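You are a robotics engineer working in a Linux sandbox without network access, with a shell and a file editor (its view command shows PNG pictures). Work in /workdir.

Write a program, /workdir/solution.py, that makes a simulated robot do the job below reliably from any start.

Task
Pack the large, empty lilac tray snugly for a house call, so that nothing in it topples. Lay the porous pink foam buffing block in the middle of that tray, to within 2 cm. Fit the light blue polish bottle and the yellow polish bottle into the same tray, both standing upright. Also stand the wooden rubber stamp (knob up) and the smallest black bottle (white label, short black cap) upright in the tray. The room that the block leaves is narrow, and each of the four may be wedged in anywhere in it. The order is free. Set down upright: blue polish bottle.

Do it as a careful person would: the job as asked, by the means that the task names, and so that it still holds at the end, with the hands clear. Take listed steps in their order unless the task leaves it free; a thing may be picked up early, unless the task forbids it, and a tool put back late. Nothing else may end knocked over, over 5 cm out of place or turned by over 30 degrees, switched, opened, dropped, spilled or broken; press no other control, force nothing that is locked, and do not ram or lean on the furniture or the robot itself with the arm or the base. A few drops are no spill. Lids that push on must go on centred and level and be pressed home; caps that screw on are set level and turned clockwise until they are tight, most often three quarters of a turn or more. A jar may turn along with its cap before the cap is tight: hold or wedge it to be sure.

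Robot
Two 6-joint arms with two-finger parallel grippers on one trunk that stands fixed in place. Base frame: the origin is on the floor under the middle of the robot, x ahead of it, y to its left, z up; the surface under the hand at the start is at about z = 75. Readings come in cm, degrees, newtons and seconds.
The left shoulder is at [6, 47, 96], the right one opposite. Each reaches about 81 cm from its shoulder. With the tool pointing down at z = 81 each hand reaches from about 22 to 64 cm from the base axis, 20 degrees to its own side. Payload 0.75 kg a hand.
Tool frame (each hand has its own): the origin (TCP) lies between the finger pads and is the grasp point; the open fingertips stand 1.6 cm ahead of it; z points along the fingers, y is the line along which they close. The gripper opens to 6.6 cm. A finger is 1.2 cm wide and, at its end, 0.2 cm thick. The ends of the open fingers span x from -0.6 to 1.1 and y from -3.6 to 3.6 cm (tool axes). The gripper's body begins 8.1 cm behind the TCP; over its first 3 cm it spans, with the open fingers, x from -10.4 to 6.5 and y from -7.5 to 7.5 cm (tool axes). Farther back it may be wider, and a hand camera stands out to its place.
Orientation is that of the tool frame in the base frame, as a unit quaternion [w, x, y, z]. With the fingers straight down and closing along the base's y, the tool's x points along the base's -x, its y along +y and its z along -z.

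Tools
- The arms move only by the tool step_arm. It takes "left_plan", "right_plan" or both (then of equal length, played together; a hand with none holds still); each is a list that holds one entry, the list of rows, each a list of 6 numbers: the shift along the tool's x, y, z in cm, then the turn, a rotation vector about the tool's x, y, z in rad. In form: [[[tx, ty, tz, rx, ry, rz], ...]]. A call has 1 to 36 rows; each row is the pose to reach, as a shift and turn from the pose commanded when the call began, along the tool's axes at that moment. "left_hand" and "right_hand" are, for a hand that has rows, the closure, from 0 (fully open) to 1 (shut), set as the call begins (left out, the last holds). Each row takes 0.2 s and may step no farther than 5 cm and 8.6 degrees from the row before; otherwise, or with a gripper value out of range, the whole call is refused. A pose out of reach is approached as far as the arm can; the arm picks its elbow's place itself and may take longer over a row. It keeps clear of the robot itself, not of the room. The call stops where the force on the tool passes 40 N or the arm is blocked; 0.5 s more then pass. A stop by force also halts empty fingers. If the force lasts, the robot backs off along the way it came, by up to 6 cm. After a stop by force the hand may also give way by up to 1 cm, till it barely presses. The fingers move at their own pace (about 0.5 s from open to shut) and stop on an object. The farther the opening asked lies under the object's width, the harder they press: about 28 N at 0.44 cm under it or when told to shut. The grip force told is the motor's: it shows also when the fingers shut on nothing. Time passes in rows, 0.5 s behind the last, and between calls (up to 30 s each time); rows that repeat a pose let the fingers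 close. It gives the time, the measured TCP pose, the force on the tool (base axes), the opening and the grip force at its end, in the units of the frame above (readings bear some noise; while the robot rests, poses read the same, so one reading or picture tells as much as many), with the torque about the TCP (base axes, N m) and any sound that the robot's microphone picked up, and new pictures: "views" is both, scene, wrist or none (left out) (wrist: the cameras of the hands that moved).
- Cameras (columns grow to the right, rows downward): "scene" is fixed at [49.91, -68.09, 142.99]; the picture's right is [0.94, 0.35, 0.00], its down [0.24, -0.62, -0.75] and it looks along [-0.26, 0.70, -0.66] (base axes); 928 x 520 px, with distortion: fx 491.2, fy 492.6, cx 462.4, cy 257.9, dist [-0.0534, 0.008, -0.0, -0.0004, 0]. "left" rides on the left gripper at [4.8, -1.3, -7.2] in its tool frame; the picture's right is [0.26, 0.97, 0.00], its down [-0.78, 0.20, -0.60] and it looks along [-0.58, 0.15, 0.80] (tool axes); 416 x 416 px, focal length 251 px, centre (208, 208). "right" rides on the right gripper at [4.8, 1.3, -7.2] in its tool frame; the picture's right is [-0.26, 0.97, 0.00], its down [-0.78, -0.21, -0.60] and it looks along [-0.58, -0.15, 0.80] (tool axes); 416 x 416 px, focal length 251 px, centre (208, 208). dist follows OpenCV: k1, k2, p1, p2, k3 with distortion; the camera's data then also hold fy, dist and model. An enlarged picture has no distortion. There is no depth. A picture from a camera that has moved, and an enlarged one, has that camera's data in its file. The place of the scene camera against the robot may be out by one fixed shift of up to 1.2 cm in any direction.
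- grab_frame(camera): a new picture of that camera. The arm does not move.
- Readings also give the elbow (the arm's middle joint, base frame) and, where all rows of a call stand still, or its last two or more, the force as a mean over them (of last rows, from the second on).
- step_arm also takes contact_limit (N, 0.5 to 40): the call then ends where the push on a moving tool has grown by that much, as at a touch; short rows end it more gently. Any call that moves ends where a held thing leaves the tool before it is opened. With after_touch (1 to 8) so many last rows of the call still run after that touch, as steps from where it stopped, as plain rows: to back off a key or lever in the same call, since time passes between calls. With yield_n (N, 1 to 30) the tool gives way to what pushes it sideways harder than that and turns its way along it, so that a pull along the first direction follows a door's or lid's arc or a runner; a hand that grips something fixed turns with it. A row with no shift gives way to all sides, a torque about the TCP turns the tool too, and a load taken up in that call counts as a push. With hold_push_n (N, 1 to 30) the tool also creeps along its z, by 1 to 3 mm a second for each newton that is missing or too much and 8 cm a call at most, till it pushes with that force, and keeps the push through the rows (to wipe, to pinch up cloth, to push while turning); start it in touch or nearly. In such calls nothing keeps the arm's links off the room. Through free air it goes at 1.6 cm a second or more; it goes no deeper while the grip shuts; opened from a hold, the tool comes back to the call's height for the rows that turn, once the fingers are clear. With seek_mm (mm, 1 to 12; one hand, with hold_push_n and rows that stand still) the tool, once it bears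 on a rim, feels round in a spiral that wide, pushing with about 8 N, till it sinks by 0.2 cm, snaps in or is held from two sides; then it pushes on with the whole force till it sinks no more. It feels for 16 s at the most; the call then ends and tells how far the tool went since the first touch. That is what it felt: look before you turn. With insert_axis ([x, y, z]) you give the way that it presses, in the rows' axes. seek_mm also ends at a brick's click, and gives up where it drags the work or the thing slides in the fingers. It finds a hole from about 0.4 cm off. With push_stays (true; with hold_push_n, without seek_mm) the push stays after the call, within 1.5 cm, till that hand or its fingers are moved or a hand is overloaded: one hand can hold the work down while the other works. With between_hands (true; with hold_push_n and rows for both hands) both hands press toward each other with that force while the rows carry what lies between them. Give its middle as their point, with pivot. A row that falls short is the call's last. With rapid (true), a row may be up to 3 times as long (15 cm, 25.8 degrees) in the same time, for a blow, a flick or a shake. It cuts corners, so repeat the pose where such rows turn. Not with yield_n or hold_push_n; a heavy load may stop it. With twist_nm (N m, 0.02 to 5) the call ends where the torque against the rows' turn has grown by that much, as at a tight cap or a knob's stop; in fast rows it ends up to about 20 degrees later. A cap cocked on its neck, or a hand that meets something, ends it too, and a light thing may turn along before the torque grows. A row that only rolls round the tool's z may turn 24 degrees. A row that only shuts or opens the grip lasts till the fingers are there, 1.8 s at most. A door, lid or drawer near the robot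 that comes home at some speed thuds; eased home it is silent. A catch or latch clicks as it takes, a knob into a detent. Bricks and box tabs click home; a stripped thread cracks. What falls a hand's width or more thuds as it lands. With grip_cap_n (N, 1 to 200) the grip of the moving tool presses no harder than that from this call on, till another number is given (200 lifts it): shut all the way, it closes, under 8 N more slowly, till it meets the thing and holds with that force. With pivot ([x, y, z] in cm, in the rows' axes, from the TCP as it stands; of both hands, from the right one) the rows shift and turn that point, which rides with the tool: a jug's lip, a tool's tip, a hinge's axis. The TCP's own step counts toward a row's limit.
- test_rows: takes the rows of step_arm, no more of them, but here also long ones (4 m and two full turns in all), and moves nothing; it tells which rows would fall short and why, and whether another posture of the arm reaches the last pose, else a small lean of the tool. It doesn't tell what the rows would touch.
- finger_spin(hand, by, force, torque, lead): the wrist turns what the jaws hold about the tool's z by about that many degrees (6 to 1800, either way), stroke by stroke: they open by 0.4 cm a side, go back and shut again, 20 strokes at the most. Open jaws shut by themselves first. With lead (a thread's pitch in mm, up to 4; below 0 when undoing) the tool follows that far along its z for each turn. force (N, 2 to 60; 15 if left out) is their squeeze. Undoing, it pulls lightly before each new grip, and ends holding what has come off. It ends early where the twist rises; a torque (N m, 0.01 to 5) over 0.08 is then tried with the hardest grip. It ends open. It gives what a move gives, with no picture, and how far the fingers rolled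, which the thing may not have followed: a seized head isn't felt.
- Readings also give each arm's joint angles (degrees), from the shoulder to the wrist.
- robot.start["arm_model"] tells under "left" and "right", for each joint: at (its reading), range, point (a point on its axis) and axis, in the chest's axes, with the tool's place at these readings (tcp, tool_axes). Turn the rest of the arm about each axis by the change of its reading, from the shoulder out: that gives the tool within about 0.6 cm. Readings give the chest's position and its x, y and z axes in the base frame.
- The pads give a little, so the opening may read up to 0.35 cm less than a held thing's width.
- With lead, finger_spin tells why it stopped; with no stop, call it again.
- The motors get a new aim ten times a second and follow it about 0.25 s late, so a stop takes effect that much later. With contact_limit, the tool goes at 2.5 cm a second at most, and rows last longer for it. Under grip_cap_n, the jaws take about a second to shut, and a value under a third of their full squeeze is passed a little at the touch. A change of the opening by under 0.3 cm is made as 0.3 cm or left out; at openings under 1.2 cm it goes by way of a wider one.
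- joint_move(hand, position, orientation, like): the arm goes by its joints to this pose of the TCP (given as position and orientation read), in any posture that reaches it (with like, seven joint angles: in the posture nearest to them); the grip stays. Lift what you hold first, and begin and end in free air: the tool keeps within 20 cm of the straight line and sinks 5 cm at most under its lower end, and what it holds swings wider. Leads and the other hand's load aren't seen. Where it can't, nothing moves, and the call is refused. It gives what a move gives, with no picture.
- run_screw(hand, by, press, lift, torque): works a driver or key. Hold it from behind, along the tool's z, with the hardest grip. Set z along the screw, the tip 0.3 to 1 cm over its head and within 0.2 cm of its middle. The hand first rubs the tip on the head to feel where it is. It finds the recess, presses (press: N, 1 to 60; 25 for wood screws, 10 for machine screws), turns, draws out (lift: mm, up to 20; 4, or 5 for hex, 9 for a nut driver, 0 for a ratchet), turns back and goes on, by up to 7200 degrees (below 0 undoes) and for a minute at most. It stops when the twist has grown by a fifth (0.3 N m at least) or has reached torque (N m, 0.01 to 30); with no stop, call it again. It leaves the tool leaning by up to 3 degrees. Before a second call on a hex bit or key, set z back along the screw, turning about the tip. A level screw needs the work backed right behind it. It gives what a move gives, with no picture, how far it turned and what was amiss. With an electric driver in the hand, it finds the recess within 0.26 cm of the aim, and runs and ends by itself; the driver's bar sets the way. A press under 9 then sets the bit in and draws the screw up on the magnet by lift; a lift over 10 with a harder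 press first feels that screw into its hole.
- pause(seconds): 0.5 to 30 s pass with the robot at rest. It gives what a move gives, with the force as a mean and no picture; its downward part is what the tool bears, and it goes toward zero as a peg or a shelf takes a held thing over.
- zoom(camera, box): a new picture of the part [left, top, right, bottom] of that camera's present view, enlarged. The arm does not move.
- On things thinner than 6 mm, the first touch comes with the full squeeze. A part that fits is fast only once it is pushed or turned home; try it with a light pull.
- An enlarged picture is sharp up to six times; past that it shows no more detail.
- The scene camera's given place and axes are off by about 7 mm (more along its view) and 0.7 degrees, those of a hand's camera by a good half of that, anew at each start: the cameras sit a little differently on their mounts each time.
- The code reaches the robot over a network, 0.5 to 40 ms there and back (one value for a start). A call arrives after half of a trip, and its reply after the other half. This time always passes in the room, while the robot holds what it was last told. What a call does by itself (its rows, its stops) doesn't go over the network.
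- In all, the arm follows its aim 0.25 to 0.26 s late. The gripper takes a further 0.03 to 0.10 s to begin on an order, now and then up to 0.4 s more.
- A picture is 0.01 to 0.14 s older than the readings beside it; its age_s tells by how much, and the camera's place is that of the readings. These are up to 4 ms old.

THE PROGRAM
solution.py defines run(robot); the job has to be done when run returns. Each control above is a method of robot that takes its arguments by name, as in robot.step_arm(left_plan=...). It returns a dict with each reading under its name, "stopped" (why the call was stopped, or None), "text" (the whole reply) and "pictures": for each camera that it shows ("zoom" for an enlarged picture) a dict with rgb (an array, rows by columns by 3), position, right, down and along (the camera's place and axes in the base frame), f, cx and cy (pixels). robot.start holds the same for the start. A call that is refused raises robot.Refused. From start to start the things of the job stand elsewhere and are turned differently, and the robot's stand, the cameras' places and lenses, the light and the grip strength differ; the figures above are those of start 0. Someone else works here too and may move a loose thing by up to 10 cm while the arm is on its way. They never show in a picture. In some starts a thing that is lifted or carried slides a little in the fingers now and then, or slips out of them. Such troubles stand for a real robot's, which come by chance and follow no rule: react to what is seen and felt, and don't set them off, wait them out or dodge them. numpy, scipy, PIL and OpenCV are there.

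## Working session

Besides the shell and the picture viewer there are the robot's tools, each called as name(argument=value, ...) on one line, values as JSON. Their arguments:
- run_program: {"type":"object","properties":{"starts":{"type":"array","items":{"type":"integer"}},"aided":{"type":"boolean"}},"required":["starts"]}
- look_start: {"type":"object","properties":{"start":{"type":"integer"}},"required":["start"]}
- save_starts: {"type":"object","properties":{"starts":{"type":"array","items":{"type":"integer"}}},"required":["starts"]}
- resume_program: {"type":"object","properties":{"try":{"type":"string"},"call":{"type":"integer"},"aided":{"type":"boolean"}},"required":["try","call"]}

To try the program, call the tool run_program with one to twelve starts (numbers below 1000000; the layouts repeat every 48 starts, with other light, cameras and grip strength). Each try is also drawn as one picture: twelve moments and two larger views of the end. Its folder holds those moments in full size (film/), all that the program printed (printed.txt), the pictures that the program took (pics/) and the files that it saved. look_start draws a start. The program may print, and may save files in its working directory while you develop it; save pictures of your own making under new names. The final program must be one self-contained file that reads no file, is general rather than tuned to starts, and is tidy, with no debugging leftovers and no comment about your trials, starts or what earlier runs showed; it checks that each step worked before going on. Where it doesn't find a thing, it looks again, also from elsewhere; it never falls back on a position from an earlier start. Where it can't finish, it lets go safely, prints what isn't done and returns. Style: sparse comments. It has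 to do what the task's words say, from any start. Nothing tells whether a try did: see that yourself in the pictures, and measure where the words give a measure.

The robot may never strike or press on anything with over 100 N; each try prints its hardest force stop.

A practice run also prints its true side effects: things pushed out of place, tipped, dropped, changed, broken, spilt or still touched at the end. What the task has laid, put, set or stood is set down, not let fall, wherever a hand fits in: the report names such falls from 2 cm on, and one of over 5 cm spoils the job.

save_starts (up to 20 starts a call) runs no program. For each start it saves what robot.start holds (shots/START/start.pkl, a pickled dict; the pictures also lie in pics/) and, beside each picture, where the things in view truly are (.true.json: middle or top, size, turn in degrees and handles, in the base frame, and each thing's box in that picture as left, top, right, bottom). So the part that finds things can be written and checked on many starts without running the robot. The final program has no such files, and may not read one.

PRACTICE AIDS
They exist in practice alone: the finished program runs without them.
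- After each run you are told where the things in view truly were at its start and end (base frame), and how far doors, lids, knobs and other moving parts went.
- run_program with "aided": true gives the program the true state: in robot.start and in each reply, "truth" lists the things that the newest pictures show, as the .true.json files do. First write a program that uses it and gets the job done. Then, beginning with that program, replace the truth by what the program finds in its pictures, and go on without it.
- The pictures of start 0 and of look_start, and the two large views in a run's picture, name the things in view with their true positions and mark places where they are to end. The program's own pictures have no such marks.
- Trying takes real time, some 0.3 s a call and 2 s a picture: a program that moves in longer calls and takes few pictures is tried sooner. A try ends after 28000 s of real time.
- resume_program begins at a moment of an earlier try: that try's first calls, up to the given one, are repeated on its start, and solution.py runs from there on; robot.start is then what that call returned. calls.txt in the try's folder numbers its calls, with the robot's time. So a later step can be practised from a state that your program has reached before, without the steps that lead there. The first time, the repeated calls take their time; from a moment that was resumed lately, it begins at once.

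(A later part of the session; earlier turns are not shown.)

View /tmp/a.png

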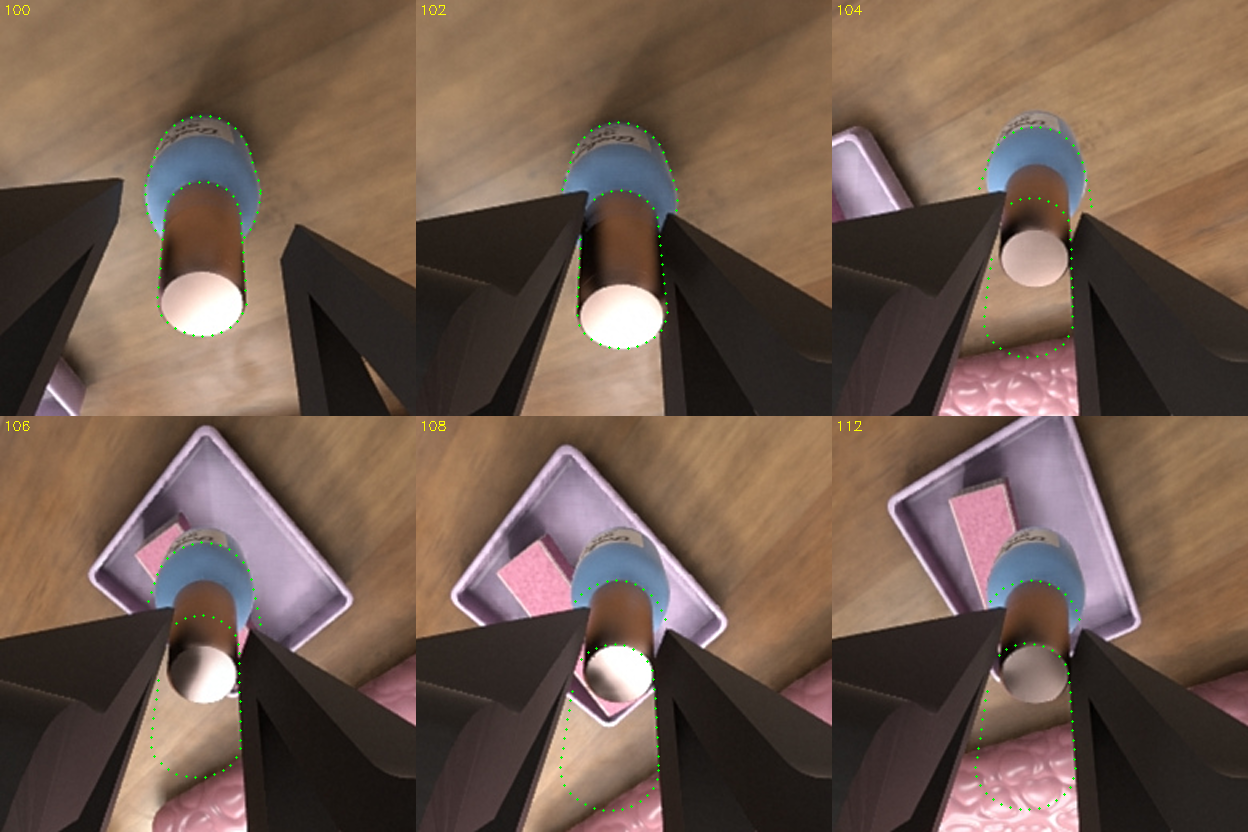

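```bash
cd /workdir; wc -l src/*.py; cat src/c_job.py
```

```text
  478 src/a_vision.py
  184 src/b_arm.py
  720 src/c_job.py
 1382 total


# ---------------------------------------------------------------- room in the tray

# Places (x, y, yaw) in the tray for the block, two polish bottles, the stamp and the black bottle.
LAYOUT = np.array([[.21, -.83, -.151], [.03, 2.34, 0], [3.34, 1.84, 0], [-3.03, 2.64, 0], [-3.84, -2.84, 0]])
SIGNS = np.array([[1, 1], [1, -1], [-1, -1], [-1, 1]])


def spin(yaw):
    return np.array([[np.cos(yaw), -np.sin(yaw)], [np.sin(yaw), np.cos(yaw)]])


def on_floor(place):
    return flat(place[0], place[1], FLOOR, place[2])


def corners(thing, place):
    return place[:2] + (SIGNS * thing.half) @ spin(place[2]).T


def distances(points, thing, place):
    out = abs((points - place[:2]) @ spin(place[2])) - thing.half
    return norm(np.maximum(out, 0), axis=1) + np.minimum(out.max(1), 0) - thing.radius


def gaps(free, fixed):
    """The gaps from each free thing to the walls and to every other thing."""
    found, others = [], dict(fixed)
    for a, here in free.items():
        found += list((INNER - abs(corners(a, here))).min(0) - a.radius)
        found += [min(distances(corners(a, here), b, there).min() - a.radius,
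                      distances(corners(b, there), a, here).min() - b.radius) for b, there in others.items()]
        others[a] = here
    return np.array(found)


def arrange(free, fixed):
    """Shift the places that are still free so that the narrowest gap is as wide as can be."""
    first = np.array(list(free.values()))

    def tightness(x):
        places = dict(zip(free, first + x.reshape(-1, 3) * [1, 1, .25]))
        astray = sum(max(0, norm(p[:2]) - 1.1) ** 2 for thing, p in places.items() if thing.half[0] > 3)
        return .05 * np.logaddexp.reduce(-gaps(places, fixed) / .05) + .01 * x @ x + astray

    x = minimize(tightness, np.zeros(first.size), method="L-BFGS-B", options=dict(maxiter=30)).x
    return dict(zip(free, first + x.reshape(-1, 3) * [1, 1, .25]))


# ---------------------------------------------------------------- the job

CARRY = 9.5
HOVER = TABLE + 12.5
ATTEMPTS = 8
SURE = .7
SWEEP = grid((26, 42), (-40, 32), 16, TABLE)[[0, 1, 2, 3, 4, 9, 8, 7, 6, 5]]
RIMS = np.r_[box(np.linspace(-5, 5, 11), (-4.5, 4.5), (1.8,)), box((-5.5, 5.5), np.linspace(-4, 4, 11), (1.8,))]
# Heights of the load's foot on the way into the tray, each with the error that is allowed there.
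DESCENT = ((CARRY - FLOOR, .45), (4.5, .22), (3, .17), (1.8, .17), (.5, .25))


def hover(T):
    return raised(T, max(6.5, HOVER - T[2, 3]))


def backed(arm, T):
    """The tool drawn up and back, so that its camera still sees the same place, but not over the deck."""
    back = np.clip((T[:3, 0] * 2.5 - T[:3, 2] * 1.1 * (hover(T) - T)[2, 3]) * [1, 1, 0], -6, 6)
    back[0] = max(back[0], min(0, BRINK - (T @ arm.mount)[0, 3]))
    poses = [frame(back * share) @ hover(T) for share in (1, .6, .3, 0)]
    return next((P for P in poses if arm.strain(P) < 9 and arm.solve(P) is not None), poses[-1])


def turns(thing, T):
    """The turns about its own axis that leave the thing the same; if it is toppled, the one with its y level."""
    angles = np.arange(0, 6.28, thing.period or np.pi / 12)
    if lean_of(T) > .3:
        angles = [np.arctan2(-T[2, 1], -T[2, 0])]
    return [flat(0, 0, 0, a) for a in angles]


def grasps(thing):
    """Tool poses in the thing's frame, each with a cost. A slim thing that is toppled may be taken by its foot too."""
    if thing.toppled:
        ways = [(thing.grip, tilt) for tilt in (56, 63, 72, 90, 110, 125)]
        ways += [(1.1, tilt) for tilt in (72, 90, 108, 125) if 2 * thing.thickness < thing.width + .6]
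        return [(frame((min(-.3, thing.thickness - 1.9), 0, grip), pointing(0, np.radians(tilt)) @ turn(UP * roll)),
                 roll / 2) for grip, tilt in ways for roll in (0, np.pi)]
    headings = np.arange(6) * np.pi / 12 if thing.shape is STAMP else [0]
    return [(frame(UP * thing.grip, pointing(heading, tilt)) @ frame((-.2, 0, 0)), 4 * tilt ** 2)
            for tilt in np.radians([0, 12, 22, 32]) for heading in headings]


def surface(thing, T):
    """Points all over a thing."""
    if thing.shape is TRAY:
        return apply(T, RIMS)
    return apply(T, np.concatenate([np.r_[p[::3], (p[::3] + p[::-3]) / 2] for p in thing.shape.parts]))


def clearance(hand, T, points, furniture):
    """About how far the hand at T stays from the points and the table, and its body from the furniture."""
    def distance(shape, points):
        return min((points @ planes[:, :3].T + planes[:, 3]).max(1).min() for planes in shape.planes)

    body = apply(T, hand.points[hand.points[:, 2] < 0])
    return min(distance(hand, apply(inv(T), points)), distance(furniture, body),
               apply(T, hand.points)[:, 2].min() - TABLE + .7, body[:, 2].min() - TABLE)


class Job:
    def __init__(self, robot):
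        self.robot = robot
        self.tray, *self.items = make_things()
        self.block = self.items[0]
        self.arms = [Arm(robot, side) for side in ("left", "right")]
        self.overview = View(robot.start["pictures"]["scene"])
        self.slots, self.packed = {}, {}
        self.ground = self.furniture = None

    def others(self, thing):
        return {other: other.pose for other in (self.tray, *self.items)
                if other is not thing and other.pose is not None}

    def in_tray(self, place):
        return self.tray.pose @ on_floor(place)

    def place_of(self, T):
        T = inv(self.tray.pose) @ T
        return np.array([T[0, 3], T[1, 3], yaw_of(T)])

    def over_tray(self, T):
        return self.tray.pose is not None and (abs(self.place_of(T)[:2]) < INNER).all()

    def set_pose(self, thing, T):
        thing.pose = T
        for other, place in self.packed.items():
            other.pose = self.in_tray(place)

    # ---- seeing

    def in_the_way(self, thing, arm=None):
        """The solids that may hide the thing; for the tray, not what is in it."""
        solids = DECK.planes + (arm.solids() if arm else [])
        for other, T in self.others(thing).items():
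            if thing is not self.tray or arm and other is arm.load or not self.over_tray(T):
                solids += (WALLS if other is self.tray else other.shape).solids(T, .08)
        return solids

    def shows(self, arm, view, thing, points=35):
        return len(outline(view, thing.shape, thing.pose, self.in_the_way(thing, arm))[0]) >= points

    def fit_filled(self, view, sigma, solids, pivot, tries):
        """Fit the tray as one with what is packed, which hides its rim but shows its lean; then by the rim alone."""
        places = {thing: on_floor(place) for thing, place in self.packed.items()}
        parts = [apply(P, part) for thing, P in places.items() for part in thing.from_above.parts]
        whole = Shape(TRAY.parts + parts, light=.5, rim=TRAY.rim)
        T, _, doubt = fit(view, whole, self.tray.pose, sigma, solids, pivot, tries, .78)
        solids = sum((thing.shape.solids(T @ P, .08) for thing, P in places.items()), solids)
        rim = refine(view, TRAY, T, T, [.15, .15, .07, .003, .003, .02], pivot, solids, (8, 6, 4, 3, 2, 2))
        return rim._replace(doubt=doubt)

    def sight(self, arm, view, thing, spread):
        """Fit a resting thing near its known place. As it rests level, it also shows how the hand leans."""
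        guess, tcp, solids = thing.pose, arm.pose[:3, 3], self.in_the_way(thing, arm)
        pivot = apply(guess, UP * thing.height / 2) if thing.toppled else np.r_[guess[:2, 3], tcp[2]]

        def attempt(shift, lean):
            yaw = min(.25, .15 * shift) if thing.period else .005
            height, yaw = (1, .15) if thing.toppled else (min(shift, .7), yaw)
            sigma, tries = [shift, shift, height, lean, lean, yaw], int(6 + 10 * shift)
            if thing is self.tray and self.packed:
                return self.fit_filled(view, sigma, solids, pivot, tries)
            return fit(view, thing.closeup, guess, sigma, solids, pivot, tries, thing.good + .08)

        found = attempt(spread, DOUBT if thing.toppled else arm.doubt)
        if found.match < thing.good:
            wider = attempt(spread + .6, 1.3 * DOUBT)
            found = wider if wider.match > found.match + .1 else found
        T, match, doubt = found
        if match < thing.good - .2 or spread >= 1 and colour_match(view, thing, T, solids) < .06:
            arm.doubt = DOUBT
            return False
        if not thing.toppled:
            fix = about(tcp, righting(T[:3, 2]))
            fix[2, 3] += TABLE + FLOOR * (thing is not self.tray and self.over_tray(T)) - (fix @ T)[2, 3]
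            arm.correct(fix @ arm.pose)
            if match > thing.good:
                arm.doubt = min(DOUBT, 1.3 * doubt)
            view.pose, T = fix @ view.pose, fix @ T
        self.set_pose(thing, T)
        return True

    def search(self, view, thing, around=None, arm=None):
        """Search a picture for the thing, standing or else lying; gives its pose and a score."""
        places = grid(WORK_X, WORK_Y, 5, TABLE)
        if around is not None:
            places = grid((-10, 10), (-10, 10), 5, TABLE) + around * [1, 1, 0]
        taken = [T[:3, 3] for other, T in self.others(thing).items() if self.tray not in (other, thing)]
        unlikely, solids = 2 * taken + thing.missed_at, self.in_the_way(thing, arm)
        slack = max(.02, arm.doubt) if arm else .01
        T, score = detect(view, thing, places, False, solids, unlikely, slack)
        found = [(T if T is None else flat(T[0, 3], T[1, 3], TABLE, yaw_of(T)), score)]
        if score < SURE and thing.height > 3 and thing.may_lie:
            found.append(detect(view, thing, places, True, solids, unlikely, slack))
        return max(found, key=lambda option: option[1])

    def spot(self, arm, view, thing, around, enough=.6):
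        """Find a thing anywhere around a place in a hand's picture."""
        T, score = self.search(view, thing, around, arm)
        if score > enough:
            self.set_pose(thing, T)
        return score > enough and self.sight(arm, view, thing, 1.0)

    def seek(self, arm, view, thing):
        """Find a thing at its known place in a hand's picture, or else around it."""
        return self.sight(arm, view, thing, 1.3) or self.spot(arm, view, thing, thing.pose[:3, 3])

    def lookout(self, point, distance, swing=0.0):
        """Take a hand's picture of a point on the table; gives the arm and the view."""
        options = []
        for arm in self.arms:
            heading = arm.bearing(frame(point, pointing(0)))[1] + swing
            for tilt in (0, .2, .4, .6):
                T = frame([*point[:2], TABLE], pointing(heading, tilt)) @ frame((2, 0, -distance))
                if arm.solve(T) is not None and arm.sees(T, np.array([point - [2, 0, 0]]), DECK.planes)[0]:
                    options.append((arm.strain(T) + 3 * tilt ** 2 + 99 * bool(self.other(arm).load), arm, T))
        if not options:
            return None, None
        _, arm, T = min(options, key=lambda option: option[0])
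        self.park(self.other(arm))
        arm.move(raised(T, max(0, TABLE + CARRY + arm.held[2, 3] - T[2, 3])) if arm.load else T, 3)
        return arm, arm.view()

    def vantage(self, arm, T):
        """A pose beside T, turned the same way, from which the camera sees the most of the tray past the load."""
        rims, jaws, options = apply(self.tray.pose, RIMS * [1.15, 1.15, 1]), fingers(arm.width), []
        for shift in grid((-14, 14), (-14, 14), 2, 0):
            P = frame(shift) @ T
            if P[0, 3] >= min(T[0, 3], BRINK + 6):
                solids = jaws.solids(P, .3) + arm.load.shape.solids(P @ arm.held, .3) + DECK.planes
                options.append((norm(shift) / 60 + arm.strain(P) / 40 - arm.sees(P, rims, solids).mean(), P))
        return next((P for _, P in sorted(options, key=lambda option: option[0]) if arm.solve(P) is not None), T)

    def guesses(self, thing):
        """Where to look for a thing, and from which side: its last place, the scene camera's hint, then everywhere."""
        last = [] if thing.pose is None else [thing.pose[:3, 3]]
        yield from ((point, 0) for point in last)
        for arm in self.arms:
            self.park(arm)
        picture = self.robot.grab_frame(camera="scene")["pictures"]["scene"]
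        T, score = self.search(View(picture, self.overview.pose), thing)
        if score > .35 and all(norm(T[:3, 3] - point) > 3 for point in last):
            yield T[:3, 3], 0
        yield from ((point, swing) for point in last for swing in (1.4, -1.4))
        yield from ((point, 0) for point in SWEEP)

    def find(self, thing):
        for enough in (.6, .5):
            for point, swing in self.guesses(thing):
                arm, view = self.lookout(point, 21, swing)
                if view and self.spot(arm, view, thing, point, enough):
                    return
            thing.may_lie = True
            thing.missed_at.clear()
        thing.attempts += ATTEMPTS // 2
        raise Trouble(f"the {thing.name} is not to be seen")

    def sight_load(self, arm, view):
        """Measure how the load sits in the fingers."""
        thing, tool = arm.load, arm.pose
        if arm.width < .5 * thing.width:
            raise Trouble(f"the {thing.name} is not in the fingers")
        shape = block_face(arm.width + .08) if thing is self.block else thing.shape
        shape = thing.from_side if abs(arm.held[2, 2]) < .7 else shape
        own = copy(view)
        own.pose = arm.mount
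        solids = [planes @ tool for planes in self.in_the_way(thing, arm)]
        sigma = [.12, .08, .3, .012, .04, .04 if thing.period else .003]
        found = fit(own, shape, arm.held, sigma, solids, np.zeros(3), 4, thing.good)
        sigma = np.multiply(sigma, [3, 2, 2, 2, 4, 3])
        if found.match < thing.good - .06:
            wider = fit(own, shape, arm.held, sigma, solids, np.zeros(3), 20)
            found = wider if wider.match > found.match + .04 else found
        if found.match < .55:
            swung = max((fit(own, shape, frame(R=turn([0, angle, 0])) @ arm.held, sigma, solids, np.zeros(3), 5)
                         for angle in (-1.4, -1.05, -.7, -.35, .35, .7, 1.05, 1.4)), key=lambda option: option.match)
            found = swung if swung.match > max(.6, found.match + .15) else found
        if found.match > .45:
            arm.held = found.pose
        thing.pose = tool @ arm.held
        return found.match > .45

    def sight_packed(self, arm, view, spread=.15):
        """Measure where the packed things stand; gives those that are seen to stand on the tray's floor."""
        seen = set()
        for thing in [thing for thing in self.packed if self.shows(arm, view, thing)]:
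            sigma = [spread, spread, .02, .003, .003, .3 * spread if thing.period else .003]
            solids = self.in_the_way(thing, arm)
            T, match, _ = fit(view, thing.closeup, thing.pose, sigma, solids, None, int(25 * spread), thing.good)
< truncated lines 307-398 >
...lf.tray: self.tray.pose}, 0
            for thing, place in slots.items():
                cost += min(100, self.transfer(thing, None, self.in_tray(place), others)[0])
                others[thing] = self.in_tray(place)
            options.append((cost, slots))
        self.slots = min(options, key=lambda option: option[0])[1]

    def rearrange(self):
        """Share out the room that is left; gives the narrowest gap."""
        free = arrange({thing: place for thing, place in self.slots.items() if thing not in self.packed}, self.packed)
        self.slots.update(free)
        return gaps(free, self.packed).min()

    def make_room(self):
        """If the rest no longer fits, the thing that is most in the way has to be set again."""
        if self.rearrange() < .1 and self.packed:
            waiting = {thing: place for thing, place in self.slots.items() if thing not in self.packed}

            def room_without(thing):
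                fixed = {other: place for other, place in self.packed.items() if other is not thing}
                free = arrange({**waiting, thing: self.slots[thing]}, fixed)
                return gaps(free, fixed).min() - .1 * (thing is self.block)

            culprit = max(self.packed, key=room_without)
            if room_without(culprit) > .15 and culprit.attempts < ATTEMPTS - 2:
                del self.packed[culprit]
                self.rearrange()

    def first_to_move(self, thing):
        """The thing itself, or a loose neighbour that leaves the hand no room to take it."""
        def cost(without):
            others = {other: T for other, T in self.others(thing).items() if other is not without}
            return min(99, self.transfer(thing, thing.pose, None, others)[0])

        near = [other for other in self.waiting() if other is not thing and other.pose is not None
                and thing.pose is not None and norm((other.pose - thing.pose)[:3, 3]) < 10]
        return min([thing, *near], key=lambda other: cost(other) + 5 * (other is not thing)) if near else thing

    def free_spots(self, thing):
        """Bare places between where things stood, and so surely on the table.

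        They are in reach of both arms or, for a thing that only has to make way, off to the side.
        """
        bare = self.overview.likeness((0, 0, 0), (.08, .1, .45))
        points = self.obstacles(self.others(thing))[0]
        patch = grid((-3, 3), (-3, 3), 1, 0) * (1 + thing.half[0] / 6)
        earlier = [other.pose[:3, 3] for other in self.items[:self.items.index(thing)]
                   if other in self.waiting() and other.pose is not None]
        spots = []
        for p in grid(WORK_X, WORK_Y, 1.5, TABLE):
            outside = (self.ground @ np.r_[p[:2], 1]).max()
            room = norm(points[:, :2] - p[:2], axis=1).min() - max(1.5, .8 * thing.half[0])
            if outside < .5 and room > 1.5:
                if earlier:
                    awkward = max(0, 16 - abs(p[1]), 11 - norm(earlier - p, axis=1).min())
                else:
                    awkward = max(0, *(norm(p[:2] - arm.shoulder[:2]) - 54 for arm in self.arms))
                spots.append((max(0, 4.5 - room) ** 2 / 2 + awkward ** 2 / 16 + max(0, outside + 2) ** 2 / 3
                              + 2 * (1 - lookup(bare, self.overview.pixels(p + patch)).mean()), p))
        chosen = []
        for cost, p in sorted(spots, key=lambda spot: spot[0]):
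            if len(chosen) < 4 and all(norm(p - other) > 2.5 for _, other in chosen):
                chosen.append((cost, p))
        yaws = (0, .8, 1.6, 2.4) if thing is self.block else (0,)
        return [(cost, flat(*p, yaw)) for cost, p in chosen for yaw in yaws]

    def plan(self, thing, here, ways=None, direct=True):
        """Straight into the tray if that can be done well, else to a spot where it is gripped anew.

        A toppled thing is first stood up there, or laid so that it can be stood up.
        """
        others, slot = self.others(thing), self.in_tray(self.slots[thing])
        best, spot = self.transfer(thing, here, slot, others, ways), None
        early = thing is not self.block and self.block in self.waiting()
        least = best[0] + 100 * (early or thing.toppled or not direct)
        spots = self.free_spots(thing) if least > 3 else []
        steps = [(1 + thing.attempts + .5 * unease, T, slot) for unease, T in spots]
        if thing.toppled and thing is not self.block:
            lying = attitudes(thing, True)[::3]
            steps += [(14 + thing.attempts + unease, T @ attitude, T) for unease, T in spots[:3] for attitude in lying]
        for cost, T, then in steps:
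            if cost < least:
                first = self.transfer(thing, here, T, others, ways)
                cost += first[0] + (min(50, self.transfer(thing, T, then, others)[0]) if cost + first[0] < least else 0)
                if cost < least:
                    best, spot, least = first, T, cost
        if best[0] > 60:
            raise Trouble(f"there is no way to move the {thing.name}")
        return (*best[1:], spot)

    # ---- handling

    def other(self, arm):
        return self.arms[arm is self.arms[0]]

    def rise(self, arm):
        height = TABLE + CARRY - arm.load.pose[2, 3] if arm.load else hover(arm.pose)[2, 3] - arm.pose[2, 3]
        if height > 1 and arm.pose[2, 3] < HOVER + 2:
            arm.move(raised(arm.pose, height), 1.2)

    def park(self, arm):
        if not arm.load and norm(arm.pose[:3, 3] - arm.rest[:3, 3]) > 4:
            arm.move(arm.rest, 3)

    def approach(self, thing):
        """Bring a hand over the thing and see it from there; gives the arm and the grasp.

        If things are not where the plan had them, it is made anew. As each posture has an error of its own,
        more is let pass each time.
        """
        for leeway in (1, 1.5, 2, 2.5, 3):
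            if thing.pose is None:
                self.find(thing)
            arm, grasp, same, _, _ = self.plan(thing, thing.pose)
            thing.pose = thing.pose @ same
            before = self.others(None)
            self.park(self.other(arm))
            arm.move(backed(arm, thing.pose @ grasp), 3)
            view = arm.view()
            if not self.seek(arm, view, thing):
                thing.missed_at.append(thing.pose[:3, 3])
                self.find(thing)
                continue
            thing.missed_at.clear()
            for other, T in self.others(thing).items():
                if other not in self.packed and norm((T - thing.pose)[:3, 3]) < 11 and self.shows(arm, view, other):
                    self.seek(arm, view, other)
            changes = [(T - other.pose) / leeway for other, T in before.items()]
            if all(norm(change[:3, 3]) < 1.6 and norm(change[:3, :3]) < .35 for change in changes):
                return arm, grasp
        raise Trouble(f"the {thing.name} is not to be seen from above")

    def pick(self, thing):
        arm, grasp = self.approach(thing)
        thing.may_lie = True
        arm.jaws(self.opening(thing))
        arm.move(hover(thing.pose @ grasp))
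        above = surface(thing, thing.pose)[:, 2].max() + 2.6 - (thing.pose @ grasp)[2, 3]
        for height, tolerance in ((above, .5), (0, .25)):
            for _ in range(3):
                arm.move(raised(thing.pose @ grasp, height), 1.2, touching=thing.toppled and not height)
                if not self.sight(arm, arm.view(), thing, .4):
                    raise Trouble(f"the {thing.name} is no longer under the hand")
                miss = norm((arm.pose - raised(thing.pose @ grasp, height))[:3, 3] * [1, 1, .6])
                if miss < tolerance + .1:
                    break
            if miss > .9:
                raise Trouble(f"the hand does not get to the {thing.name}")
        arm.load, arm.held = thing, inv(arm.pose) @ thing.pose
        arm.held[1, 3] *= .3
        arm.jaws(0, thing.force)
        self.sight_load(arm, arm.view())
        self.rise(arm)

    def lower(self, arm, goal, stages, press, watch):
        """Bring the load down in stages, looking and correcting at each, till it rests on the goal."""
        thing = arm.load
        for height, tolerance in stages:
            for _ in range(5):
                arm.move(raised(goal(), height) @ inv(arm.held), 1.2)
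                watch(height)
                miss = (thing.pose - raised(goal(), height))[:3, 3]
                if miss[2] > .6 and height < 2:
                    raise Trouble(f"the {thing.name} has met something on its way down")
                if norm(miss * [1, 1, .3]) < tolerance and lean_of(inv(goal()) @ thing.pose) < .05:
                    break
        for depth in press * np.arange(1, 5):
            arm.move(raised(goal(), -depth) @ inv(arm.held), .5, touching=True)
            watch(0)
            if (thing.pose - goal())[2, 3] + depth > press / 2:
                break
        if lean_of(inv(goal()) @ thing.pose) > .25:
            raise Trouble(f"the {thing.name} has tilted in the fingers")

    def release(self, arm):
        arm.load, thing = None, arm.load
        arm.jaws(max(arm.width, thing.width) + .9)
        grasp = arm.pose
        self.rise(arm)
        arm.move(backed(arm, grasp))
        arm.jaws(OPEN)

    def set_aside(self, arm, goal):
        thing = arm.load

        def watch(height):
            view = arm.view()
            self.sight_load(arm, view)
            if height > 2 and self.shows(arm, view, self.tray, 100):
                self.sight(arm, view, self.tray, .8)

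        arm.move(raised(goal, CARRY) @ inv(arm.held))
        self.lower(arm, lambda: goal, ((4, .8), (1.5, .6)), .45, watch)
        self.release(arm)
        thing.pose = goal
        if not self.sight(arm, arm.view(), thing, .6):
            raise Trouble(f"the {thing.name} does not stand where it was set down")

    def set_in_tray(self, arm, same):
        thing, first = arm.load, self.tray.pose

        def goal():
            return self.in_tray(self.slots[thing]) @ same

        def watch(height):
            view = arm.view()
            if not self.sight_load(arm, view):
                raise Trouble(f"the {thing.name} is not to be made out in the fingers")
            if height == CARRY:
                seen = self.seek(arm, view, self.tray)
            else:
                seen = not self.shows(arm, view, self.tray) or self.sight(arm, view, self.tray, .25)
            if not seen or norm((self.tray.pose - first)[:3, 3]) > 3:
                raise Trouble("the tray is not where it was")
            if height > 2:
                self.sight_packed(arm, view)
                self.rearrange()

        arm.move(self.vantage(arm, raised(goal(), CARRY) @ inv(arm.held)))
        watch(CARRY)
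        self.lower(arm, goal, DESCENT, .2, watch)
        if thing.pose[2, 3] > TABLE + FLOOR + .5:
            raise Trouble(f"the {thing.name} does not get down to the tray's floor")
        place = self.place_of(thing.pose)
        self.release(arm)
        self.packed[thing] = place
        view = arm.view()
        if not (self.sight(arm, view, self.tray, .4) and thing in self.sight_packed(arm, view, .25)):
            self.inspect()

    def deliver(self, arm):
        thing = arm.load
        seen = self.sight_load(arm, arm.view())
        direct = seen and abs(arm.held[2, 2]) > .75 and thing.attempts < ATTEMPTS
        _, _, _, same, spot = self.plan(thing, None, [(arm, inv(arm.held), 0)], direct)
        if spot is None:
            self.set_in_tray(arm, same)
        else:
            self.set_aside(arm, spot @ same)

    def recover(self):
        """Get the hands clear, and see what the tray holds now."""
        for arm in self.arms:
            if arm.load and arm.width < .5 * arm.load.width:
                arm.load.pose = flat(*arm.load.pose[:2, 3], TABLE, yaw_of(arm.load.pose))
                arm.load = None
            self.rise(arm)
            if not arm.load:
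                arm.jaws(OPEN)
        if self.packed:
            self.inspect()

    def prepare(self):
        """Find everything. What the scene camera leaves in doubt gets a closer look."""
        for arm in self.arms:
            arm.calibrate()
        self.tray.pose = hint = self.search(self.overview, self.tray)[0]
        self.look_at_tray()
        if hint is not None and norm((self.tray.pose - hint)[:3, 3]) < 4:
            self.overview.pose = frame((self.tray.pose - hint)[:3, 3]) @ self.overview.pose
        doubtful = {}
        for thing in self.items:
            hint, score = self.search(self.overview, thing)
            if score > SURE:
                thing.pose = hint
            else:
                doubtful[thing] = hint
        for thing, hint in doubtful.items():
            thing.pose = hint
            with suppress(Trouble):
                self.find(thing)
        self.survey()
        self.choose_layout()

    def waiting(self):
        return [thing for thing in self.items if thing not in self.packed and thing.attempts < ATTEMPTS]

    def advance(self):
        """Do the next step; gives False once nothing is left to do."""
        holder = next((arm for arm in self.arms if arm.load), None)
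        if holder:
            self.deliver(holder)
        elif not self.slots:
            self.prepare()
        elif self.waiting():
            self.make_room()
            thing = self.first_to_move(self.waiting()[0])
            thing.attempts += 1
            self.pick(thing)
        else:
            self.inspect()
            return bool(self.waiting())
        return True

    def finish(self):
        """Let go of what is still held, down on whatever is under it, and take the hands away."""
        for arm in self.arms:
            with suppress(Trouble):
                if arm.load:
                    arm.move(raised(arm.pose, TABLE - surface(arm.load, arm.load.pose)[:, 2].min()), .5, touching=True)
            with suppress(Trouble):
                if arm.load:
                    self.release(arm)
                self.rise(arm)
                self.park(arm)

    def run(self):
        troubles = []
        while len(troubles) < 16:
            try:
                if troubles and troubles[-1] and self.slots:
                    self.recover()
                    troubles[-1] = None
                if not self.advance():
                    break
            except (Trouble, np.linalg.LinAlgError) as trouble:
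                print("Trying again:", trouble)
                troubles.append(trouble)
                for arm in self.arms:
                    if arm.load:
                        arm.load.attempts += 1
        self.finish()
        missing = [thing.name for thing in self.items if thing not in self.packed]
        print(f"Not packed: {', '.join(missing)}." if missing else "All five things are in the tray.")


def run(robot):
    Job(robot).run()
```

```bash
cd /workdir; cat src/b_arm.py
```

```text
# ---------------------------------------------------------------- arms

JOINTS = [0, 1, 3, 4, 5, 6]
OPEN = 6.6
DOUBT = .06
FRICTION = np.radians([.12, 1.13, .47, .15, .22, .2])


def pointing(heading, tilt=0.0):
    """The tool pointing down, then tilted toward the heading; its camera trails."""
    return turn(UP * heading) @ turn([0, np.pi - tilt, 0])


def twist(T):
    return np.r_[T[:3, 3], turn_of(T[:3, :3])]


class Arm:
    """Moves to true tool poses: allows for joint friction and for the error of the readings."""

    def __init__(self, robot, side):
        self.robot, self.side = robot, side
        model = robot.start["arm_model"][side]
        chest = frame(robot.start["chest position"], np.array(robot.start["chest axes"]).T)
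        self.zero, self.limits = np.radians(model["at"])[JOINTS], np.radians(model["range"])[JOINTS].T
        self.points = apply(chest, model["point"])[JOINTS]
        self.axes = np.array([chest[:3, :3] @ model["axis"][j] / norm(model["axis"][j]) for j in JOINTS])
        self.home = chest @ frame(model["tcp"], Rotation.from_matrix(np.transpose(model["tool_axes"])).as_matrix())
        self.shoulder, self.wrist = self.points[1], apply(inv(self.home), self.points[4])
        self.upper, self.fore = norm(self.points[[1, 4]] - self.points[2], axis=1)
        self.rest = frame(self.shoulder * [1, .85, 1] + [22, 0, 8], pointing(0))
        self.skew, self.shift, self.doubt = np.eye(3), np.zeros(3), DOUBT
        self.friction, self.sag = FRICTION, np.zeros(6)
        self.load = self.held = None
        self.read(robot.start)
        self.aim = self.q
        self.mount = inv(self.pose) @ camera_pose(robot.start["pictures"][side])

    def forward(self, q):
        """Tool pose as read, and its Jacobian."""
        T, axes, points = np.eye(4), [], []
        for axis, point, angle in zip(self.axes, self.points, q - self.zero):
            axes.append(T[:3, :3] @ axis)
            points.append(apply(T, point))
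            T = T @ about(point, turn(axis * angle))
        T = T @ self.home
        return T, np.r_[np.cross(axes, T[:3, 3] - points).T, np.transpose(axes)]

    def true(self, q):
        T = self.forward(q)[0]
        return frame(T[:3, 3] + self.shift, self.skew @ T[:3, :3])

    def as_read(self, T):
        return frame(T[:3, 3] - self.shift, self.skew.T @ T[:3, :3])

    @property
    def pose(self):
        return self.true(self.q)

    def correct(self, T):
        """Take it that the tool is truly at T."""
        read = self.forward(self.q)[0]
        self.skew, self.shift = T[:3, :3] @ read[:3, :3].T, T[:3, 3] - read[:3, 3]
        if self.load:
            self.load.pose = T @ self.held

    def bearing(self, T):
        """Distance and direction of the wrist from the shoulder, and the tool's heading against that."""
        out = apply(T, self.wrist) - self.shoulder
        direction = np.arctan2(out[1], out[0])
        return norm(out), direction, wrap(np.arctan2(-T[0, 1], T[1, 1]) - direction)

    def solve(self, T, q=None):
        """Joint angles for a tool pose, or None."""
        T = self.as_read(T)
        if q is None:
            swing, roll = np.subtract(self.bearing(T)[1:], self.bearing(self.home)[1:])
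            q = self.zero + self.axes[:, 2] * [swing, 0, 0, 0, 0, roll]
        for _ in range(25):
            F, J = self.forward(q)
            error = np.r_[T[:3, 3] - F[:3, 3], turn_of(T[:3, :3] @ F[:3, :3].T)]
            if abs(error).max() < 1e-3:
                return q if (q > self.limits[0] + .03).all() and (q < self.limits[1] - .03).all() else None
            step = np.linalg.lstsq(J, error, rcond=None)[0]
            q = q + step / max(1, abs(step).max() / .4)
        return None

    def bend(self, T):
        """The angle between the forearm and the tool."""
        out = apply(T, self.wrist) - self.shoulder
        reach, level = norm(out), np.cross(UP, out)
        dip = np.arccos(min(1, (self.fore ** 2 + reach ** 2 - self.upper ** 2) / (2 * self.fore * reach)))
        return np.arccos(np.clip(T[:3, 2] @ turn(level / norm(level) * dip) @ out / reach, -1, 1))

    def strain(self, T):
        """A cost for working near the ends of the arm's range, or with the wrist too straight to turn every way."""
        T = self.as_read(T)
        reach, _, roll = self.bearing(T)
        return ((max(0, reach - 51) / 3.5) ** 2 + 100 * max(0, reach - 58.3) + .1 * roll ** 2
                + 30 * max(0, abs(roll) - 2.6) + 50 * max(0, .45 - self.bend(T)) ** 2)

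    def read(self, reply):
        q = np.radians(reply[self.side + "_joint angles"])[JOINTS]
        T, J = self.forward(q)
        rounding = reply[self.side + "_position"] - T[:3, 3]
        self.q = q + J[:3].T @ np.linalg.solve(J[:3] @ J[:3].T + 300 * np.eye(3), rounding)
        self.width = reply[self.side + "_width"]

    def step(self, rows, **options):
        try:
            reply = self.robot.step_arm(**{self.side + "_plan": [np.array(rows).tolist()]}, **options)
        except self.robot.Refused as refusal:
            raise Trouble(f"a move of the {self.side} arm was refused: {refusal}")
        self.read(reply)
        if self.load:
            self.load.pose = self.pose @ self.held
        if reply["stopped"]:
            self.aim = self.q
            raise Trouble(f"the {self.side} arm was stopped: {reply['stopped']}")

    def between(self, a, b):
        """Joint aims after a up to b, none more than a row from the one before."""
        jump = twist(inv(self.forward(a)[0]) @ self.forward(b)[0])
        if norm(jump[:3]) < 4.7 and norm(jump[3:]) < .14:
            return [b]
        return self.between(a, (a + b) / 2) + self.between((a + b) / 2, b)

    def move(self, T, pace=2.0, touching=False):
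        """Go in a straight line, aiming each joint past its goal by what friction will hold back."""
        begin, q, lag = self.pose, self.q, self.aim - self.sag - self.q
        goal = self.solve(T, q) if norm(twist(inv(begin) @ T) * [1, 1, 1, 30, 30, 30]) < 15 else None
        goal = self.solve(T) if goal is None else goal
        if goal is None:
            raise Trouble(f"the {self.side} arm cannot reach {T[:3, 3].round()}")
        travel, before = goal - q, lag
        self.doubt = min(DOUBT, self.doubt + .04 * abs(travel).max() ** 2)
        count = int(max(norm(T[:3, 3] - begin[:3, 3]) / pace, abs(travel).max() / .08)) + 2
        aims = [self.aim]
        for u in (1 - np.cos(np.pi * np.arange(1, count + 1) / count)) / 2:
            blend = self.q + u * travel
            ahead = self.solve(frame(begin[:3, 3] + u * (T - begin)[:3, 3], self.true(blend)[:3, :3]), blend)
            ahead = blend if ahead is None or abs(ahead - blend).max() > .5 else ahead
            rate = (ahead - q) * count if count > 2 else travel
            way = np.sign(rate) * (abs(rate) > .001)
            q, lag = ahead, np.where(way, way * self.friction, lag)
            aims += self.between(aims[-1], q + lag + self.sag)
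        for k in range(1, len(aims), 30):
            back, part = inv(self.forward(self.aim)[0]), aims[k:k + 30]
            self.step([twist(back @ self.forward(a)[0]) for a in part + part[-1:]])
            self.aim = part[-1]
        if not touching:
            miss, short = (goal - self.q) * abs(way), abs(travel).max() < .25
            turned_back = short * (way * before < -.5 * self.friction) * (abs(travel) > .012)
            self.friction = np.clip(self.friction + .15 * way * miss * turned_back, .6 * FRICTION, 1.6 * FRICTION)
            self.sag = np.clip(self.sag + miss * (.6 if short else 1), -.06, .06)

    def jaws(self, width, force=15):
        self.step(np.zeros((7 if width == 0 else 3, 6)), grip_cap_n=force,
                  **{self.side + "_hand": float(np.clip(1 - width / OPEN, 0, 1))})

    def view(self):
        return View(self.robot.grab_frame(camera=self.side)["pictures"][self.side], self.pose @ self.mount)

    def calibrate(self):
        """Find how the camera sits against the fingers, from two openings."""
        for width, spread in ((OPEN, .4), (3.0, .2)):
            self.jaws(width)
            view = self.view()
            view.pose = self.mount
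            T, match, _ = fit(view, finger_tips(self.width), np.eye(4), [spread] * 3 + [.005] * 3, tries=30, enough=.9)
            if match > .6:
                self.mount = inv(T) @ self.mount
        self.jaws(OPEN)

    def sees(self, T, points, solids):
        """Which points the camera would see with the tool at T."""
        camera = T @ self.mount
        local = apply(inv(camera), points)
        return (abs(local[:, :2]).max(1) < .8 * local[:, 2]) & ~hidden(points, camera[:3, 3], solids)

    def solids(self):
        return fingers(self.width).solids(self.pose, .05)
```

```bash
cd /workdir; sed -n 296,402p src/c_job.py
```

```text
        """Measure where the packed things stand; gives those that are seen to stand on the tray's floor."""
        seen = set()
        for thing in [thing for thing in self.packed if self.shows(arm, view, thing)]:
            sigma = [spread, spread, .02, .003, .003, .3 * spread if thing.period else .003]
            solids = self.in_the_way(thing, arm)
            T, match, _ = fit(view, thing.closeup, thing.pose, sigma, solids, None, int(25 * spread), thing.good)
            if match > .55:
                change, trust = self.place_of(T) - self.packed[thing], .6 if spread < .2 else .9
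                self.packed[thing] = self.packed[thing] + trust * np.r_[change[:2], wrap(change[2])]
                thing.pose = self.in_tray(self.packed[thing])
                seen.add(thing)
        return seen

    def look_at_tray(self, swing=0.0):
        for _ in range(3):
            if self.tray.pose is not None:
                arm, view = self.lookout(self.tray.pose[:3, 3], 15.5, swing)
                if view and self.seek(arm, view, self.tray):
                    return arm, view
                swing = 0
            self.find(self.tray)
        raise Trouble("the tray is not to be seen from above")

    def inspect(self):
        """Look into the tray from several sides; what is not seen well placed there has to be packed again."""
        unseen = set(self.packed)
        for swing in (0, 1.2, -1.2, 2.2):
            arm, view = self.look_at_tray(swing)
            unseen -= self.sight_packed(arm, view, .3 if swing == 0 else .6)
            if not unseen:
                break
        for thing, place in list(self.packed.items()):
            if thing in unseen or gaps({thing: place}, {}).min() < -.4 or thing is self.block and norm(place[:2]) > 1.8:
                del self.packed[thing]

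    # ---- planning

    def obstacles(self, others):
        brink = box([BRINK], np.arange(*WORK_Y), [DECK.points[:, 2].max()])
        return (np.concatenate([brink] + [surface(other, T) for other, T in others.items()]),
                sum((other.shape.solids(T, .3) for other, T in others.items() if other.height > 3), DECK.planes))

    def opening(self, thing):
        return thing.width + (1.2 if self.over_tray(thing.pose) else 2.2)

    def best_turn(self, arm, thing, T, grasp, opening, obstacles):
        """The cheapest of the equal ways to hold the thing at T: its cost and the turn."""
        points, solids = obstacles
        jaws, found = fingers(opening), []
        hand = Shape(jaws.parts + PALM)
        length = [4, 0, 0] if thing is self.block else UP * .3 * thing.height
        middle = apply(T, UP * thing.height / 2 + np.outer(np.linspace(-1, 1, 5), length))
        rims = apply(self.tray.pose, RIMS)
        for same in turns(thing, T):
            tool = T @ same @ grasp
            cost = max(arm.strain(tool), arm.strain(raised(tool, CARRY)))
            if cost > 60:
                continue
            room = clearance(hand, tool, points, self.furniture)
            cost += 3 * max(0, 1 - room) ** 2 + 50 * max(0, .35 - room)
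            cost += 3 * (1 - arm.sees(tool, middle, solids).mean())
            if self.over_tray(T):
                seen = arm.sees(tool, rims, solids + jaws.solids(tool)).reshape(2, -1).sum(1)
                cost += 2 * np.exp(-seen / 2.5).sum()
            found.append((cost, same))
        for cost, same in sorted(found, key=lambda f: f[0]):
            if all(arm.solve(raised(T @ same @ grasp, height)) is not None for height in (0, CARRY)):
                return cost, same
        return np.inf, None

    def transfer(self, thing, here, there, others, ways=None):
        """The cheapest way to take a thing from one pose to another: cost, arm, grasp and the turns at both ends."""
        obstacles, best = self.obstacles(others), (np.inf, None, None, None, None)
        upright = copy(thing)
        upright.pose = there if here is None else here
        for arm, grasp, cost in ways or [(arm, *grasp) for grasp in grasps(upright) for arm in self.arms]:
            ends = []
            for T, opening in ((there, thing.width + .9), (here, self.opening(upright))):
                skip = T is None or cost > best[0]
                extra, same = (0, None) if skip else self.best_turn(arm, thing, T, grasp, opening, obstacles)
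                cost, ends = cost + extra, [same, *ends]
            if cost < best[0]:
                best = (cost, arm, grasp, *ends)
        return best

    def survey(self):
        """The table is taken to be clear between the job's things, and cluttered well beyond them."""
        places = np.r_[[T[:3, 3] for T in self.others(None).values()],
                       apply(self.tray.pose, box((-3, 3), (-2, 2), (0,)))]
        self.ground = ConvexHull(places[:, :2]).equations
        self.furniture = Shape(DECK.parts + [box((places[:, 0].max() + 8, 99), (-99, 99), (0, TABLE + 4.5))])

    def choose_layout(self):
        """Of the layout's mirror images, take the one that is easiest to fill."""
        options = []
        for sx, sy in SIGNS:
            slots = dict(zip(self.items, LAYOUT * [sx, sy, sx * sy]))
            others, cost = {self.tray: self.tray.pose}, 0
            for thing, place in slots.items():
                cost += min(100, self.transfer(thing, None, self.in_tray(place), others)[0])
                others[thing] = self.in_tray(place)
            options.append((cost, slots))
        self.slots = min(options, key=lambda option: option[0])[1]

    def rearrange(self):
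        """Share out the room that is left; gives the narrowest gap."""
        free = arrange({thing: place for thing, place in self.slots.items() if thing not in self.packed}, self.packed)
```

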